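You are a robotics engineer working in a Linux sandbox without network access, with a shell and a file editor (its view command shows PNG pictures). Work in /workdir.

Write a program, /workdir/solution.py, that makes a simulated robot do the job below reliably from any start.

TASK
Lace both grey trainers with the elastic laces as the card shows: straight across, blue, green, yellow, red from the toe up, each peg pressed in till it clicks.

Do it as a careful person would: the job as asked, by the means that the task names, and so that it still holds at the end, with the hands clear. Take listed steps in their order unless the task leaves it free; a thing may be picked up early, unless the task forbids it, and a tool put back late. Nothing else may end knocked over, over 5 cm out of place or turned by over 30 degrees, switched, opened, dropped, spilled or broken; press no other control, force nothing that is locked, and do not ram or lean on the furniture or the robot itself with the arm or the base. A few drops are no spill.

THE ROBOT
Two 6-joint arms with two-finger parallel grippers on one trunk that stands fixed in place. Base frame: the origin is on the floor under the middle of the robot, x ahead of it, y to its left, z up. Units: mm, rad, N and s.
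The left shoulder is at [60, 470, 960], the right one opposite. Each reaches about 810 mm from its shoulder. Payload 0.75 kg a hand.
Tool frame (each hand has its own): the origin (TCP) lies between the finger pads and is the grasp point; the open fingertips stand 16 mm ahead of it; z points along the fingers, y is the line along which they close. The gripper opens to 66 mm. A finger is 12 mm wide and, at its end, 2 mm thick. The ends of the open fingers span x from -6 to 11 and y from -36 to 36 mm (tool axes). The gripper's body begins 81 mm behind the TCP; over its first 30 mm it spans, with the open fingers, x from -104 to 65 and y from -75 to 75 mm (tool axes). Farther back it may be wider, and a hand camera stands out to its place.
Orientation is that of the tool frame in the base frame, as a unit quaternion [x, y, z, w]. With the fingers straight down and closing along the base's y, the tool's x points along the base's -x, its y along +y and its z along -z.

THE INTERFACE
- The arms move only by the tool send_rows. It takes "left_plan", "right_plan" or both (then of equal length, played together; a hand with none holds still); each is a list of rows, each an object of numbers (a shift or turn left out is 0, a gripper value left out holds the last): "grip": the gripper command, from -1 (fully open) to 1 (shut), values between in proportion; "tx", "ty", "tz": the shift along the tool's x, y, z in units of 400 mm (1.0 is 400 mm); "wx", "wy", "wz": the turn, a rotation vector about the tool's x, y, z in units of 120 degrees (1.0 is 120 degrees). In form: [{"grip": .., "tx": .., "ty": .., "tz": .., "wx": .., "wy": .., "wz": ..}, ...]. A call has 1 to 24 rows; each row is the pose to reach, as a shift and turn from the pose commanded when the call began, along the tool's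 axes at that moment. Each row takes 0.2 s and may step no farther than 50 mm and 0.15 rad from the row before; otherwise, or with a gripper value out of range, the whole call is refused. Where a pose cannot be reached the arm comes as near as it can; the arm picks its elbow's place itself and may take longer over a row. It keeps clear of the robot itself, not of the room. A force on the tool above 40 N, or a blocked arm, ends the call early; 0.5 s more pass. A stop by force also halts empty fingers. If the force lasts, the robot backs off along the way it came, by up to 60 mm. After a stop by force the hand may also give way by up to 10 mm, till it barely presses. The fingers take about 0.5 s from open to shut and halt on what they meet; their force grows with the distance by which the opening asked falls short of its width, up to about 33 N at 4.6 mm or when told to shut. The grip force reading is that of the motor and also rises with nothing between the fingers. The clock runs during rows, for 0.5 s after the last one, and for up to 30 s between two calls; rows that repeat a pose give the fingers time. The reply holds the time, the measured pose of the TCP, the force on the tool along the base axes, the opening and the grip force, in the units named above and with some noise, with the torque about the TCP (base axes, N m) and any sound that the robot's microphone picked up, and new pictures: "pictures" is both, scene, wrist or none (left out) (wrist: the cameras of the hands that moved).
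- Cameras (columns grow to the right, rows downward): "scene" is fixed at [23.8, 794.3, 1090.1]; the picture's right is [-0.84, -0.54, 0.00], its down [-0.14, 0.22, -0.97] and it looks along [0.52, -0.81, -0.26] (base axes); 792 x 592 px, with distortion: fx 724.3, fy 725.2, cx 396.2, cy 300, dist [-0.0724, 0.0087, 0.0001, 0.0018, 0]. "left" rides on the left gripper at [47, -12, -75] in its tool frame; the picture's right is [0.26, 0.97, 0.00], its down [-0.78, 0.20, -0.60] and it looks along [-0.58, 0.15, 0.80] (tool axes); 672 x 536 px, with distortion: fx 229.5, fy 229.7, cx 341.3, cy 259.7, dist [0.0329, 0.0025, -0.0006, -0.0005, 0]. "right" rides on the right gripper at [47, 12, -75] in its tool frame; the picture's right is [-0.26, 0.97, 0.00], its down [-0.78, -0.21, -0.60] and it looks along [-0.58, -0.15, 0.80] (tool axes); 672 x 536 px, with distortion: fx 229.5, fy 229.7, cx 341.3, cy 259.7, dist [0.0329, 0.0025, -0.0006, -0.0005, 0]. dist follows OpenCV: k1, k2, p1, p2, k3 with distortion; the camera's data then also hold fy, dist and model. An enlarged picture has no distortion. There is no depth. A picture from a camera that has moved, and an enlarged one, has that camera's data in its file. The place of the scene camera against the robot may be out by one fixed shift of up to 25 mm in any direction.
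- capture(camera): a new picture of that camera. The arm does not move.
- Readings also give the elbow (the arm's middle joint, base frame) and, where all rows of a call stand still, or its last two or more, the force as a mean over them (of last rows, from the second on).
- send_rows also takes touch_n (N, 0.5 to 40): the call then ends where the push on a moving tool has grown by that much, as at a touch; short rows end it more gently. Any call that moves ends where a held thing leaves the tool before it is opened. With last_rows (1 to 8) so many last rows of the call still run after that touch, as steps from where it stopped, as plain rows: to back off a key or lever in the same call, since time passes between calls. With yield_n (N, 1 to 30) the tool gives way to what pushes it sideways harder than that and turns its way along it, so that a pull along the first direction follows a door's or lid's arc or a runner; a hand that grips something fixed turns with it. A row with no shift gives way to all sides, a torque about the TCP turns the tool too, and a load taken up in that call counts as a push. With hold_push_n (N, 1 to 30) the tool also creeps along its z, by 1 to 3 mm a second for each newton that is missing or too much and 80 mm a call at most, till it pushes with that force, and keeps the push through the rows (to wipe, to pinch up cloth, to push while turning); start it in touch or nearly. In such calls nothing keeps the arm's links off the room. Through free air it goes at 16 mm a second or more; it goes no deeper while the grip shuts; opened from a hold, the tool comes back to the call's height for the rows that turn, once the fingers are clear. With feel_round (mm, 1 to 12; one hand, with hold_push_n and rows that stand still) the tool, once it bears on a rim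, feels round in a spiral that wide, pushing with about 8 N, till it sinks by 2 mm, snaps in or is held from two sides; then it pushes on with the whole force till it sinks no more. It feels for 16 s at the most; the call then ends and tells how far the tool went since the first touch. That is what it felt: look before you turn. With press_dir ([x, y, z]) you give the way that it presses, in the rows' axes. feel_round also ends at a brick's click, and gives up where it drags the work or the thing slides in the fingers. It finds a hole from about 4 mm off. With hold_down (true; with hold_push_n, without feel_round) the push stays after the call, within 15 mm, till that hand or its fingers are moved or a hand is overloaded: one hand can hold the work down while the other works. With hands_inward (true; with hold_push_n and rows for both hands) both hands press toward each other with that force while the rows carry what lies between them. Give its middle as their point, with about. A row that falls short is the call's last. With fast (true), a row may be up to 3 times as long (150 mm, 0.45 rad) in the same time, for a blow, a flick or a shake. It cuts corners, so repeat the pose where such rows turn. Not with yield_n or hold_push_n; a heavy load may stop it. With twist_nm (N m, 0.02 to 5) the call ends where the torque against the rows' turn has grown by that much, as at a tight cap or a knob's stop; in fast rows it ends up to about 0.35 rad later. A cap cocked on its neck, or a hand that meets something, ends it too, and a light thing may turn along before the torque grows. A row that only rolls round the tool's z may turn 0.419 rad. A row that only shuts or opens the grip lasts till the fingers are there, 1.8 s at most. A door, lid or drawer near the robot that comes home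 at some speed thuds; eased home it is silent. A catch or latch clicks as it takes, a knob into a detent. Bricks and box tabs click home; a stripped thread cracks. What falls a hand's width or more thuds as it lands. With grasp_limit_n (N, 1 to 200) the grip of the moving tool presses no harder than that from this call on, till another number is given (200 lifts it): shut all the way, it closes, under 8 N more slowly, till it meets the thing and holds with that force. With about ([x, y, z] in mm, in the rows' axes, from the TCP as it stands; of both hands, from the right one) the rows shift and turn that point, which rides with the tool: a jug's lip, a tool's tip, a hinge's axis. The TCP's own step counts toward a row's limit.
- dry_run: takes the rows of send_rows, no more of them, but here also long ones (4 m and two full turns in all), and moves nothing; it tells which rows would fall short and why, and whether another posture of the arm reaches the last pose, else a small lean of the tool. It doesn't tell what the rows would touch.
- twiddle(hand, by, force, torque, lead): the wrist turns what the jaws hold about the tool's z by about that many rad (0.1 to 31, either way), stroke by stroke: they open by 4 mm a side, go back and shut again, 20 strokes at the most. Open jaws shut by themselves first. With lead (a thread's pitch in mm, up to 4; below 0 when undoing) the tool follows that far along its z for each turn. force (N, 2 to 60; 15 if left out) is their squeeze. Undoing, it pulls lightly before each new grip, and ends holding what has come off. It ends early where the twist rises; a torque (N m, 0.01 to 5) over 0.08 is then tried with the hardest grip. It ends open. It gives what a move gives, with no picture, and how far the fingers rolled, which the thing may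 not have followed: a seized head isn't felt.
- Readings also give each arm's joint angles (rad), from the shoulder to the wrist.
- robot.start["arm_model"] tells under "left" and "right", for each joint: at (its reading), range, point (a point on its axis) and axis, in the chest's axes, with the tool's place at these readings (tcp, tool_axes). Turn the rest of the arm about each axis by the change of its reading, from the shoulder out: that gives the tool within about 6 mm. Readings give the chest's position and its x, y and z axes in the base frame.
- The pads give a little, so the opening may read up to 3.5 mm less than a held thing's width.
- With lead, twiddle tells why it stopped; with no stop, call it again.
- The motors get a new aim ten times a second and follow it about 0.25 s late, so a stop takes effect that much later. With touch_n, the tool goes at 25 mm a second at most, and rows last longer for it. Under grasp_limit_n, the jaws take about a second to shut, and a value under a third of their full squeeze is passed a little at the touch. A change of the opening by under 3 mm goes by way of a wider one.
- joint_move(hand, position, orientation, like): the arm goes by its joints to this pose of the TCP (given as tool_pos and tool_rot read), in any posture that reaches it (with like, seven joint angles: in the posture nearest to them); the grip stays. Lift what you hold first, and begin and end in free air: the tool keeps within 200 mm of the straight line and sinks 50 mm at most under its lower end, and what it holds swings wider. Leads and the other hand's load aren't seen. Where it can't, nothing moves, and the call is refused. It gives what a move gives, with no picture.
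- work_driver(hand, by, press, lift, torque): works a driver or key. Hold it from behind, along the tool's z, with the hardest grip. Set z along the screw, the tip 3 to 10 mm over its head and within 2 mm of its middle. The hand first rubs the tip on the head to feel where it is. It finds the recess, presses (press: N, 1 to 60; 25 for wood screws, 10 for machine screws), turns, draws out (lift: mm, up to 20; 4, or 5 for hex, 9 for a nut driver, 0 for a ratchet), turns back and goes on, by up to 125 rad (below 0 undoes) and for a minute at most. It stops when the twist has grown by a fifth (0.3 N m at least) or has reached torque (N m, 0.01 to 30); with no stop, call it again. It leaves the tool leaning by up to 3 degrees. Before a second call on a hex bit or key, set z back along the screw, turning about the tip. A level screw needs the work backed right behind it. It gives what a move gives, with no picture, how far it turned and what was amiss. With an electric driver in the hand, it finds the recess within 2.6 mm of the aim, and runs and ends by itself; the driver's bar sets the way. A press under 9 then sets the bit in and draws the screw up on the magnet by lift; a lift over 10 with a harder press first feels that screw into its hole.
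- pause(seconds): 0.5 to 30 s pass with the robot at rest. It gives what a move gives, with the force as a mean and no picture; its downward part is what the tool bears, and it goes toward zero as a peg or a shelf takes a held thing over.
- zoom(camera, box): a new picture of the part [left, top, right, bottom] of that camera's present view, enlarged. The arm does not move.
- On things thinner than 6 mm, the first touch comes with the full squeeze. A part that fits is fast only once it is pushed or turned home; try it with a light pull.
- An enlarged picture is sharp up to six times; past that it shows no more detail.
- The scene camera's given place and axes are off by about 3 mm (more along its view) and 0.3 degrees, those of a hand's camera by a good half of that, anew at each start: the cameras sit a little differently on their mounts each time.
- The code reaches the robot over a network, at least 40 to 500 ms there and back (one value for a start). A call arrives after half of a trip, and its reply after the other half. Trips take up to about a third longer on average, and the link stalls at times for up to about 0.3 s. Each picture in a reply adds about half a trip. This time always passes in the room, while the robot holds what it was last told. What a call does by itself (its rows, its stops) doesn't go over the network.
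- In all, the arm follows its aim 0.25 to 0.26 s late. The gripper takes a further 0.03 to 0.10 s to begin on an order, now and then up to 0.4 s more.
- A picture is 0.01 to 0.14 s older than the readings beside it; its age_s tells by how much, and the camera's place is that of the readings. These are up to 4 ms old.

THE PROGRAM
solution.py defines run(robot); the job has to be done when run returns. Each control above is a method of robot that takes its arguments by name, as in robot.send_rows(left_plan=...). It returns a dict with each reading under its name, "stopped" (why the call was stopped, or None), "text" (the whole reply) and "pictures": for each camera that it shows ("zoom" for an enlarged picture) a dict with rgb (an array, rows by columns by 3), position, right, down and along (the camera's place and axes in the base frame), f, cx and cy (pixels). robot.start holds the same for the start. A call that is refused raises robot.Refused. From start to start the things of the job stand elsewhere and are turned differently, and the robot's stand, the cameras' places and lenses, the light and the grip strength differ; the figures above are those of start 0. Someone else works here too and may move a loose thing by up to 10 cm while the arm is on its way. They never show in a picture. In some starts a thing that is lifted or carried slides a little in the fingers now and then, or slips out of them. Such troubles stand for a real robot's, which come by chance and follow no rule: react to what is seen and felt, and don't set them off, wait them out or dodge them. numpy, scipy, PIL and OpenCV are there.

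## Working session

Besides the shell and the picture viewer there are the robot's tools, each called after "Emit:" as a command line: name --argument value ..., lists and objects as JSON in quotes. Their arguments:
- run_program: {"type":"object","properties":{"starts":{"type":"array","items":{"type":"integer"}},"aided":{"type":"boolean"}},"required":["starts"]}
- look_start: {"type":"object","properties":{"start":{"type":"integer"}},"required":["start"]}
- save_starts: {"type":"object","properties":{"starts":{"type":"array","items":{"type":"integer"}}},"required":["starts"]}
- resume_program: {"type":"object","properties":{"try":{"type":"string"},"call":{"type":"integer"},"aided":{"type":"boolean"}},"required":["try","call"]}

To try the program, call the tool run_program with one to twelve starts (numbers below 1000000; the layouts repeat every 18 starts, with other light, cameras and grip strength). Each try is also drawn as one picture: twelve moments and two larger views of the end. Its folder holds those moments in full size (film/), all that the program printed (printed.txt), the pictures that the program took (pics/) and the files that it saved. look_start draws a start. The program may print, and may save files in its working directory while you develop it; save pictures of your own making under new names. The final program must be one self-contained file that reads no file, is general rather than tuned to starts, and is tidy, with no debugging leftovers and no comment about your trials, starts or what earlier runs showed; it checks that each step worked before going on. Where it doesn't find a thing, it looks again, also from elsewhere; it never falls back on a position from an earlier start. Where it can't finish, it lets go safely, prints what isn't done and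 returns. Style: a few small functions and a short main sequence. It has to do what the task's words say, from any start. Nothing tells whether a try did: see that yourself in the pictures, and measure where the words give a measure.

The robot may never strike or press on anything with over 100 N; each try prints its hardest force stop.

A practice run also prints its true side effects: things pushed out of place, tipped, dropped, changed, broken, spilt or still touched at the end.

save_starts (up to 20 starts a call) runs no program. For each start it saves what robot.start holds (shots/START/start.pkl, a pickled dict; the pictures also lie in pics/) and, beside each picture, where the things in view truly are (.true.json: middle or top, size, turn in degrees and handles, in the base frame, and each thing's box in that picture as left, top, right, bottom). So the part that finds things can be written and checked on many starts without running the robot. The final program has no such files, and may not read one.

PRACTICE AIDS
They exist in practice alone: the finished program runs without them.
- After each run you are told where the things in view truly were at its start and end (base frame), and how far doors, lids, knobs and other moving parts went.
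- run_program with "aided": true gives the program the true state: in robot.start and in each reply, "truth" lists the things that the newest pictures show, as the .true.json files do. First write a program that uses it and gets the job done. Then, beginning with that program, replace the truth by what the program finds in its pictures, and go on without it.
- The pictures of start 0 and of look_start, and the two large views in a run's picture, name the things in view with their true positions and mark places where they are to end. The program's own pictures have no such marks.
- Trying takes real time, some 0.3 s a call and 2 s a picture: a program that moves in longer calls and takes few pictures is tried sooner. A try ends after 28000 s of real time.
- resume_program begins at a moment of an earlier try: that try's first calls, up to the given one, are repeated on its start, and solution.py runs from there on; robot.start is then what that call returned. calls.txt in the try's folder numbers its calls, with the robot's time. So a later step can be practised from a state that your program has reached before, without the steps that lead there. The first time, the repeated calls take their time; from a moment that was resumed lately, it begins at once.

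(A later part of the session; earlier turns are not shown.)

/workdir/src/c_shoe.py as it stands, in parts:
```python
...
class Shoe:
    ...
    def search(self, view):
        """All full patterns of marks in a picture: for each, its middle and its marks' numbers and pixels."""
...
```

View /workdir/v/a.png

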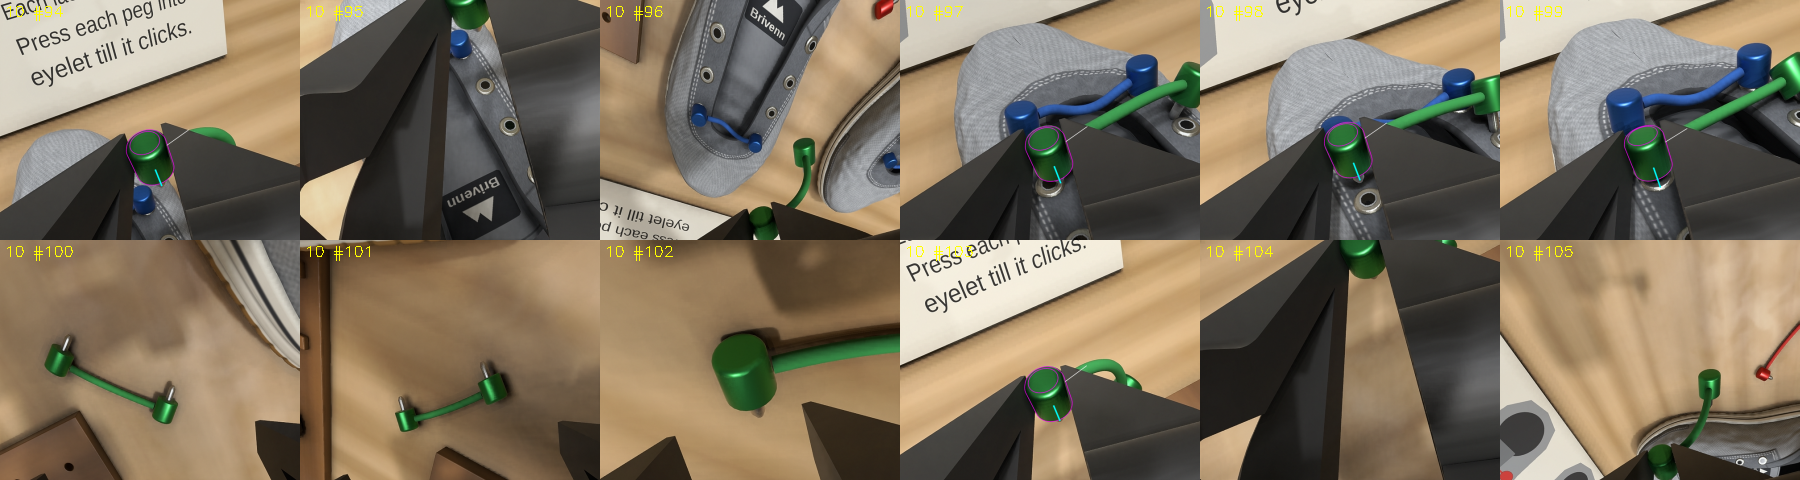

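```bash
cd /workdir && grep -v " plan " runs/025_start12/log.txt | awk '$1>=178 && $1<=420' | grep -vE "track|shoe \[" | cut -c1-215 | head -44; grep -h REFUSED runs/025_start12/log.txt | head -2 | cut -c1-250;  grep -h " STOP" runs/025_start*/log.txt | cut -c1-220 | grep -v "\[\]"
```

```text
178 #39  see blue ['(39 25 -1|-0.4 0.0 -0.9|-0.1 -1.0 -0.0)', '(39 -25 -1|-0.4 -0.0 -0.9|0.1 1.0 -0.1)'] 0
178 #39   seated 0 True [ 0.2 -0.1  0.3] 2.0
178 #39   seated 1 True [ 0.3  0.3 -0.1] 4.0
178 #39 LACE left blue 1
189 #41  see blue ['(-121 54 -71|-0.4 0.9 -0.1|0.9 0.4 -0.1)', '(-69 71 -72|-0.2 1.0 -0.1|-1.0 -0.2 0.0)'] 0
189 #41  take 1 False roll 80 slant 95 flip 0 lean 15
203 #42   at [-0.3  0.1 -0.5] 1 width 10.5
204 #43   held [ 1.9 -0.  13.6] was [ 3.1 14.3] [121.  95.  13.] 1 10.5 true [-0.1  3.7 -2. ] tilt 91/109
204 #43  lay [4.1] (-59 224 -59|-0.5 -0.8 0.0|0.8 -0.5 -0.0)
233 #45  see blue ['(-46 243 -70|-0.9 -0.5 0.0|0.4 -0.7 0.6)', '(-10 204 -60|-0.7 -0.8 -0.1|-0.8 0.7 0.0)'] 0
233 #45  take 1 True roll -90 slant 55 flip 0 lean 30
243 #46   at [0.7 0.9 0.4] 1 width 10.7
252 #47   held [ 2.   0.  13.9] was [ 2.2 13.9] [59. 55.  2.] 1 10.7 true [ 0.6  2.8 -1.3] tilt 25/22
269 #50   held [ 2.   0.  14.1] was [ 2.  13.9] [60. 59.  0.] 0 10.6 true [ 0.3  2.9 -0.2] tilt 27/24
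269 #50   seat 1 [60.  6.]
280 #50   press 0 [[0.3 -0.2 -11.7] 3 [2.7 -0.3 -8.4] [0.4 -0.2 -7.7] [0.6 -0.2 -7.3] [0.9 -0.2 -6.1] [1.3 -0.6 -4.4] [1.5 -1.6 -3.4] [1.6 -1.1 -3.4]] 12.0 False
282 #51   held [ 1.7  0.  14. ] was [ 2.  14.1] [68. 60.  4.] 0 10.6 true [1.2 2.3 0. ] tilt 32/32
282 #51  FAILED the peg sits too badly in the hand
282 #51  lay [5.2] (-36 238 -59|0.6 0.8 -0.0|0.8 -0.6 -0.0)
284 #51 STOP ['stopped in row 3 (right hand): the force on the tool passed its limit at 40 N (the readings are from after the stop); the commanded pose is now the me'] [ 0.8  1.1  0.6 -0.2  0.8 -2.5]
300 #57  see blue ['(42 -26 2|-0.4 -0.0 -0.9|0.7 0.6 -0.3)', '(77 15 -10|-0.7 0.5 -0.5|-0.6 -0.8 0.2)'] 0
300 #57   seated 1 False [-0.1 -1.5 -4. ] 6.0
300 #57  take 1 True roll -80 slant 55 flip 0 lean 39
311 #58   at [ 1.1 -0.2 -0.5] 0 width 10.6
314 #58 STOP ['stopped in row 5 (right hand): the force on the tool passed its limit at 40 N (the readings are from after the stop); the commanded pose is now the me'] [ 0.8  1.   0.7  0.   0.8 -2.8]
314 #58  FAILED the arm was stopped
314 #58  lay [5.4] (32 202 -59|-0.2 -1.0 0.0|-1.0 0.2 0.0)
338 #60  see blue ['(-23 212 -60|-0.2 -1.0 0.1|1.0 -0.2 -0.0)', '(32 200 -61|-0.2 -1.0 0.1|-1.0 0.2 0.0)'] 2
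338 #60  take 1 True roll -90 slant 55 flip 0 lean 38
346 #61   at [-0.4  0.1 -0.1] 0 width 10.3
356 #62   held [ 2.4  0.  14. ] was [ 3.3 14.4] [51. 55.  2.] 0 10.3 true [ 0.8  2.4 -0.3] tilt 16/15
373 #65   held [ 2.3  0.  14.1] was [ 2.4 14. ] [52. 51.  1.] 0 10.3 true [ 0.3  2.8 -1. ] tilt 19/19
373 #65   seat 1 [60.  0.]
384 #65   press 0 [[-0.1 -0.4 -11.7] 3 [3.1 -0.5 -7.2] [3.3 -0.9 -6.9] [3.4 -0.2 -7.1] [3.6 -0.1 -7.1] [3.5 -0.2 -6.8] [3.7 -0.6 -6.7] [3.9 -1.7 -6.1]] 13.0 False
385 #66   held [ 2.3 -0.  14.1] was [ 2.3 14.1] [56. 52.  2.] 0 10.3 true [ 0.8  2.8 -0.2] tilt 23/21
385 #66   seat 1 [60.  0.]
395 #66   press 0 [[-0.1 -0.7 -11.0] 4 [0.7 -0.5 -8.8] [-0.0 0.1 -4.3] [0.4 -0.2 -3.6] [0.2 -0.3 -3.6] [0.3 -0.3 0.5]] 7.0 True
405 #68  see blue ['(39 -25 -1|-0.4 0.0 -0.9|0.7 0.6 -0.3)', '(78 13 -9|-0.6 0.5 -0.6|-0.8 -0.6 0.2)'] 0
405 #68   seated 1 True [ 0.1 -0.1 -0.2] 6.0
405 #68  take 0 False roll 70 slant 105 flip 1 lean 62
418 #69   at [ 0.4 -0.3 -0.1] 1 width 10.6
419 #70   held [ 3.2 -0.1 13.7] was [ 3.2 13.9] [-111. -105.    5.] 2 10.6 true [0.5 2.7 0.1] tilt 57/55
419 #70  lay [0.4] (39 23 2|-1.0 0.0 -0.0|-0.0 -1.0 -0.0)
723 #110 REFUSED row 1 steps farther than a row can; nothing moved
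779 #115 REFUSED row 1 steps farther than a row can; nothing moved
1077 #133 STOP ['stopped in row 1 (right hand): the held thing left the tool; the commanded pose is now the measured one'] [ 0.6  0.7  1.7  2.3  0.5 -2.3]
429 #69 STOP ['stopped in row 4 (left hand): the force on the tool passed its limit at 40 N (the readings are from after the stop); the commanded pose is now the mea'] [ 0.7  0.7  1.6 -0.7  1.3 -0.8]
449 #71 STOP ['stopped in row 5 (left hand): the force on the tool passed its limit at 40 N (the readings are from after the stop); the commanded pose is now the mea'] [ 0.7  0.9  1.3 -0.6  1.6 -0.7]
3346 #452 STOP ['stopped in row 5 (right hand): the held thing left the tool; the commanded pose is now the measured one'] [ 0.6  0.6  0.9  0.   1.4 -0.8]
284 #51 STOP ['stopped in row 3 (right hand): the force on the tool passed its limit at 40 N (the readings are from after the stop); the commanded pose is now the me'] [ 0.8  1.1  0.6 -0.2  0.8 -2.5]
314 #58 STOP ['stopped in row 5 (right hand): the force on the tool passed its limit at 40 N (the readings are from after the stop); the commanded pose is now the me'] [ 0.8  1.   0.7  0.   0.8 -2.8]
1677 #230 STOP ['stopped in row 3 (right hand): the force on the tool passed its limit at 40 N (the readings are from after the stop); the commanded pose is now the me'] [ 1.1  1.1  0.6 -0.8  1.1 -2.4]
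656 #91 STOP ['stopped in row 6 (left hand): the held thing left the tool; the commanded pose is now the measured one'] [0.7 0.1 2.1 0.1 1.  0.1]
1214 #148 STOP ['stopped in row 2 (right hand): the force on the tool passed its limit at 43 N (the readings are from after the stop); the commanded pose is now the me'] [0.6 0.7 2.5 2.9 1.4 0.3]
264 #49 STOP ['stopped in row 6 (right hand): the held thing left the tool; the commanded pose is now the measured one'] [0.9 0.2 2.  0.1 1.  0. ]
47 #12 STOP ['stopped in row 10 (left hand): the force on the tool passed its limit at 40 N (the readings are from after the stop); the commanded pose is now the me'] [ 0.7  0.2  2.   0.2  0.8 -0.5]
249 #52 STOP ['stopped in row 6 (right hand): the force on the tool passed its limit at 49 N (the readings are from after the stop); the commanded pose is now the me'] [-0.3  0.1  2.   0.2  1.   0.3]
```

```bash
cd /workdir && cat > t30.py <<'E'
import glob,re,sys,numpy as np
rows=[]
for f in sorted(glob.glob(f'runs/{sys.argv[1]}_start*/log.txt')):
    prev=None; L=open(f).read().split('\n'); n=f.split('start')[1].split('/')[0]
    for j,l in enumerate(L):
        w=l.split()
        if len(w)<3: continue
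        if w[2]=='take': prev=None; grip=' '.join(w[6:11:2])
        if w[2]=='held': m=re.search(r'held \[(.*?)\] was \[.*?\] \[(.*?)\]',l); held=m[2].split()[0]; c=m[1].split(); tl=re.search(r'tilt (\S+)',l)
        if w[2]=='shoe': marks=re.search(r'\[\[(.*?)\]\]',l)[1].replace(', ',''); sh=re.search(r'\]\] (\[.*?\])',l)[1]
        if w[2]=='seat': seat=' '.join(w[3:])
        if w[2]=='press':
            P=np.array([[float(x) for x in m.split()] for m in re.findall(r'\[(-?[\d.]+ -?[\d.]+ -?[\d.]+)\]',l)])
            side=next(x.split()[3][0] for x in L[j:] if ' LACE ' in x) if any(' LACE ' in x for x in L[j:]) else '?'
            rows.append(dict(ok=w[-1]=='True',first=prev is None,n=n,i=w[1],side=side,seat=seat,P=P,f=w[-2],grip=grip,held=held,marks=marks,sh=sh,c=c,tilt=tl[1] if tl else '')); prev=1
if __name__=='__main__':
    for side in 'lr':
        for k in range(8):
            R=[r for r in rows if r['first'] and r['side']==side and r['seat'][0]==str(k)]; print(side,k,'%d/%d'%(sum(r['ok'] for r in R),len(R)),end=' | ')
        print()
    for r in sorted([r for r in rows if not r['ok'] and r['first']],key=lambda r:(r['side'],r['seat'][0])):
        P=r['P']; print(r['n'],r['i'],r['side'],r['seat'],'g',r['grip'],'h',r['held'],r['c'][0],r['c'][2],r['tilt'],'m',r['marks'],'z',' '.join('%.0f'%-z for z in P[:,2]),'xy',P[1,:2],P[-1,:2],r['f'])
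E
python t30.py 025
```

```text
l 0 9/12 | l 1 9/11 | l 2 10/11 | l 3 9/11 | l 4 6/12 | l 5 9/10 | l 6 7/9 | l 7 10/11 | 
r 0 9/11 | r 1 5/13 | r 2 7/11 | r 3 5/12 | r 4 6/13 | r 5 8/9 | r 6 6/10 | r 7 8/9 | 
1 #40 l 0 [10. 0.] g -40 55 0 h 57. 3.3 13.4 20/19 m 13 z 11 8 6 5 3 2 1 1 xy [ 0.9 -0.9] [ 0.4 -0.8] 14.0
1 #46 l 0 [0. 0.] g -0 65 0 h 62. 3.9 14.4 19/18 m 13 z 10 7 5 xy [-2.9 -2.6] [-3.2 -2.8] 1.0
6 #58 l 0 [20. 0.] g 30 55 0 h 66. 4.6 13.9 22/22 m 135 z 9 8 6 5 4 3 1 1 xy [-0.1  0.1] [ 0.5 -0.3] 13.0
0 #40 l 1 [10. 0.] g 90 75 0 h 72. 1.7 12.7 19/19 m  z 10 8 8 8 8 8 8 7 xy [0.9 1. ] [1.5 2.5] 16.0
6 #41 l 1 [20. 0.] g 80 55 0 h 56. 1.6 14.9 20/19 m  z 10 7 7 6 5 4 3 3 xy [0.1 0.5] [1.7 2.4] 13.0
0 #110 l 2 [0. 6.] g -50 65 0 h 83. 3.1 13.5 28/26 m 013 z 10 7 7 5 5 4 4 4 xy [1.1 0.9] [ 0.6 -0.5] 19.0
0 #105 l 3 [10. 0.] g 90 65 0 h 66. 2.1 13.3 15/14 m 01 z 12 10 9 9 9 9 9 9 xy [1.6 2. ] [1.8 1.8] 19.0
3 #83 l 3 [0. 0.] g 90 55 0 h 61. -0.6 14. 16/15 m 01 z 10 9 9 8 8 7 6 xy [0.3 1. ] [2.  3.8] 17.0
0 #151 l 4 [0. 0.] g -40 55 0 h 59. 3.3 13. 19/19 m 023 z 11 9 8 8 8 8 8 8 xy [ 0.4 -0.7] [-0.7 -3.8] 17.0
0 #157 l 4 [10. 0.] g -50 65 0 h 65. 5.7 12.6 19/19 m 01235 z 11 8 8 8 7 7 7 7 xy [ 0.6 -1.6] [-0.2 -3. ] 17.0
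0 #162 l 4 [0. 0.] g -30 45 1 h -46. 2.4 12.9 20/19 m 46 z 11 7 7 7 7 6 6 6 xy [-0.6 -1. ] [ 1.5 -1.6] 21.0
1 #116 l 4 [0. 0.] g -40 55 0 h 60. 2.9 14.1 20/20 m 023 z 12 8 8 7 7 7 7 xy [-0.6 -1.3] [-0.7 -3.9] 14.0
15 #106 l 4 [0. 0.] g -40 55 0 h 61. 4. 13.6 19/20 m 023 z 11 7 7 7 6 6 6 6 xy [ 0.2 -0.2] [ 1.6 -3.3] 18.0
16 #113 l 4 [0. 0.] g -40 55 0 h 61. 3.3 13. 20/19 m 0235 z 12 8 7 7 8 7 7 xy [-0.1 -0.8] [ 1.  -4.1] 16.0
6 #145 l 5 [20. 0.] g 80 55 0 h 52. 0.8 15. 19/18 m 123 z 10 9 7 6 4 3 2 2 xy [0.4 0.2] [2.6 2.7] 16.0
1 #155 l 6 [0. 0.] g -60 55 0 h 58. 3.2 13.4  m 2345 z 11 8 6 4 4 3 1 0 xy [ 0.1 -0.4] [ 2.  -2.9] 16.0
3 #180 l 6 [0. 0.] g -60 15 1 h -24. 5.9 14.8  m  z 10 7 6 5 4 xy [-0.2  0.1] [ 2.  -3.7] 14.0
1 #142 l 7 [10. 0.] g 80 75 0 h 74. 1.4 12.8  m 0 z 10 7 5 5 3 3 1 1 xy [-0.2  0.3] [-0.2 -0.2] 17.0
5 #86 r 0 [10. 0.] g 90 75 0 h 80. 2.4 14.5 24/23 m  z 12 7 7 6 6 6 6 6 xy [ 1.  -0.4] [0.6 1.1] 14.0
6 #87 r 0 [10. 6.] g 90 85 0 h 90. 2.7 13.6  m 1 z 12 7 6 5 4 3 3 3 xy [-0.8  0.5] [-0.3 -0.5] 24.0
12 #50 r 1 [60. 6.] g -90 55 0 h 60. 2. 14.1 27/24 m  z 12 8 8 7 6 4 3 3 xy [ 2.7 -0.3] [ 1.6 -1.1] 12.0
12 #65 r 1 [60. 0.] g -90 55 0 h 52. 2.3 14.1 19/19 m  z 12 7 7 7 7 7 7 6 xy [ 3.1 -0.5] [ 3.9 -1.7] 13.0
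15 #49 r 1 [0. 0.] g -90 65 0 h 65. 1. 13.4 18/19 m  z 11 7 6 4 2 2 1 -0 xy [-0.2  0.7] [ 1.5 -3.4] 15.0
16 #56 r 1 [0. 0.] g -90 65 0 h 56. 3.7 12. 16/17 m 0 z 11 7 7 6 7 6 6 6 xy [ 0.5 -1. ] [ 0.6 -2. ] 20.0
3 #56 r 1 [0. 0.] g -80 55 0 h 61. 3.7 15.4  m  z 10 6 5 5 5 5 5 xy [ 1.6 -1.8] [ 1.  -3.9] 12.0
3 #65 r 1 [10. 0.] g -90 55 0 h 62. 1.4 15.5  m  z 11 7 7 6 6 5 xy [ 1. -1.] [ 3.8 -4.4] 11.0
6 #82 r 1 [20. 0.] g -80 55 0 h 54. 2.6 14.6  m  z 11 6 5 4 2 2 2 1 xy [ 1.5 -0.5] [ 1.8 -2.6] 12.0
9 #49 r 1 [0. 6.] g -100 75 0 h 70. 3.9 14.1 19/17 m  z 11 8 7 7 7 7 6 xy [ 1.1 -1.3] [ 1.9 -3.6] 13.0
0 #137 r 2 [0. 0.] g 40 55 0 h 59. 2.2 13.  m 015 z 12 7 7 7 7 7 7 7 xy [-0.6  1.6] [0.3 2.9] 17.0
3 #109 r 2 [0. 0.] g 50 55 0 h 58. 2.4 13.9  m 013 z 11 6 6 6 6 4 4 3 xy [0.  0.5] [1.7 2.7] 15.0
3 #120 r 2 [0. 0.] g 50 55 0 h 57. 2.4 13.  m 0135 z 11 7 6 6 6 6 6 xy [ 0.6 -0.4] [2.4 3.5] 15.0
9 #94 r 2 [0. 0.] g 90 55 0 h 27. 2.2 13.9 11/20 m 01 z 11 5 4 3 2 1 xy [-1.1 -1. ] [2.1 3.8] 11.0
0 #124 r 3 [20. 6.] g -90 55 0 h 59. 3.2 14.2  m 1 z 11 5 5 5 3 2 2 3 xy [ 1.  -0.6] [0.9 0.1] 20.0
10 #97 r 3 [10. 0.] g -90 75 0 h 73. -0.2 14. 15/16 m 01 z 10 7 7 7 7 7 7 6 xy [ 0.9 -0.3] [ 0.2 -1.7] 17.0
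16 #87 r 3 [10. 0.] g -90 55 0 h 57. 1.9 13.7 17/15 m 01 z 12 8 8 8 8 8 8 7 xy [-0.8 -0.6] [-0.5 -1.7] 20.0
3 #104 r 3 [10. 0.] g -80 65 0 h 69. 1.6 14.4  m  z 10 7 7 6 6 6 5 4 xy [-0.9  0.2] [ 1.9 -2.7] 15.0
5 #113 r 3 [40. 0.] g -90 55 0 h 54. 1.6 12.9 12/13 m 1 z 10 7 6 6 6 5 4 3 xy [ 0.1 -0.8] [ 0.7 -0.6] 18.0
5 #122 r 3 [40. 0.] g -80 55 0 h 49. 1.9 14. 13/18 m 5 z 9 8 8 8 8 7 6 6 xy [ 0.9 -1.1] [ 1.8 -2. ] 17.0
6 #114 r 3 [20. 0.] g -90 55 0 h 56. 1.1 13.3  m 01 z 10 6 6 5 4 3 2 1 xy [ 0.1 -1.1] [ 1.3 -2.1] 16.0
0 #189 r 4 [0. 0.] g 60 65 0 h 62. 3.1 14.  m 01 z 12 8 8 7 8 8 7 7 xy [-0.1  1.2] [1.5 3.4] 14.0
3 #162 r 4 [10. 0.] g 50 55 0 h 63. 2. 14.4  m 013 z 10 7 7 7 7 7 6 xy [0.1 0.3] [0.3 4.5] 12.0
3 #168 r 4 [10. 0.] g 60 45 1 h -46. 3.8 15.3  m 6 z 11 6 6 4 3 3 1 xy [-0.1  0.1] [0.9 4. ] 13.0
5 #167 r 4 [20. 0.] g 60 55 0 h 55. 1.2 14.4  m 013 z 12 8 8 7 7 7 7 6 xy [ 2.1 -0.5] [3.6 2.6] 18.0
6 #168 r 4 [20. 0.] g 50 55 0 h 51. 2.7 14.7  m 0235 z 11 7 7 6 6 3 2 1 xy [-1.7  0.7] [1.1 2.2] 12.0
6 #174 r 4 [0. 0.] g 30 55 0 h 65. 2. 13.3  m 0235 z 9 9 7 5 xy [-0.3  0. ] [-3.9  4.7] 4.0
6 #181 r 4 [0. 0.] g 50 65 0 h 69. 2.4 14.7  m 0135 z 11 7 6 6 6 6 5 3 xy [-1.5  1.6] [0.  3.5] 12.0
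16 #129 r 5 [10. 0.] g -90 55 0 h 59. 2.2 13.2  m 0123 z 10 8 8 7 7 7 7 7 xy [-0.8 -0.7] [-1.2 -1.1] 21.0
0 #223 r 6 [0. 0.] g 50 55 0 h 60. 0.2 13.5  m 245 z 9 8 8 8 7 xy [ 0.7 -0.2] [3.3 3.3] 8.0
3 #194 r 6 [0. 0.] g 80 15 1 h -15. 5.3 17.7  m  z 10 8 7 7 7 xy [-0.3  1.7] [0.6 6.1] 11.0
6 #209 r 6 [10. 0.] g 60 55 0 h 59. 3. 14.8  m 2345 z 11 8 6 6 5 5 4 4 xy [-0.8  0.7] [0.8 4.1] 13.0
9 #176 r 6 [0. 0.] g 60 15 1 h -15. 3.4 14.8  m 6 z 11 8 6 4 3 2 xy [0.3 0.9] [1.6 4.5] 14.0
12 #228 r 7 [60. 6.] g -80 65 0 h 63. 0.7 14.5  m 13 z 9 8 8 6 6 4 1 1 xy [0.7 0. ] [-0.2  1.2] 9.0
```

```bash
cd /workdir; wc -l src/*.py exp*.py
```

```text
  288 src/a_core.py
  237 src/b_peg.py
  233 src/c_shoe.py
  217 src/d_bench.py
  122 src/e_plan.py
  186 src/f_act.py
   43 src/g_main.py
    8 exp.py
   18 exp22.py
   50 exp_common.py
 1402 total
```

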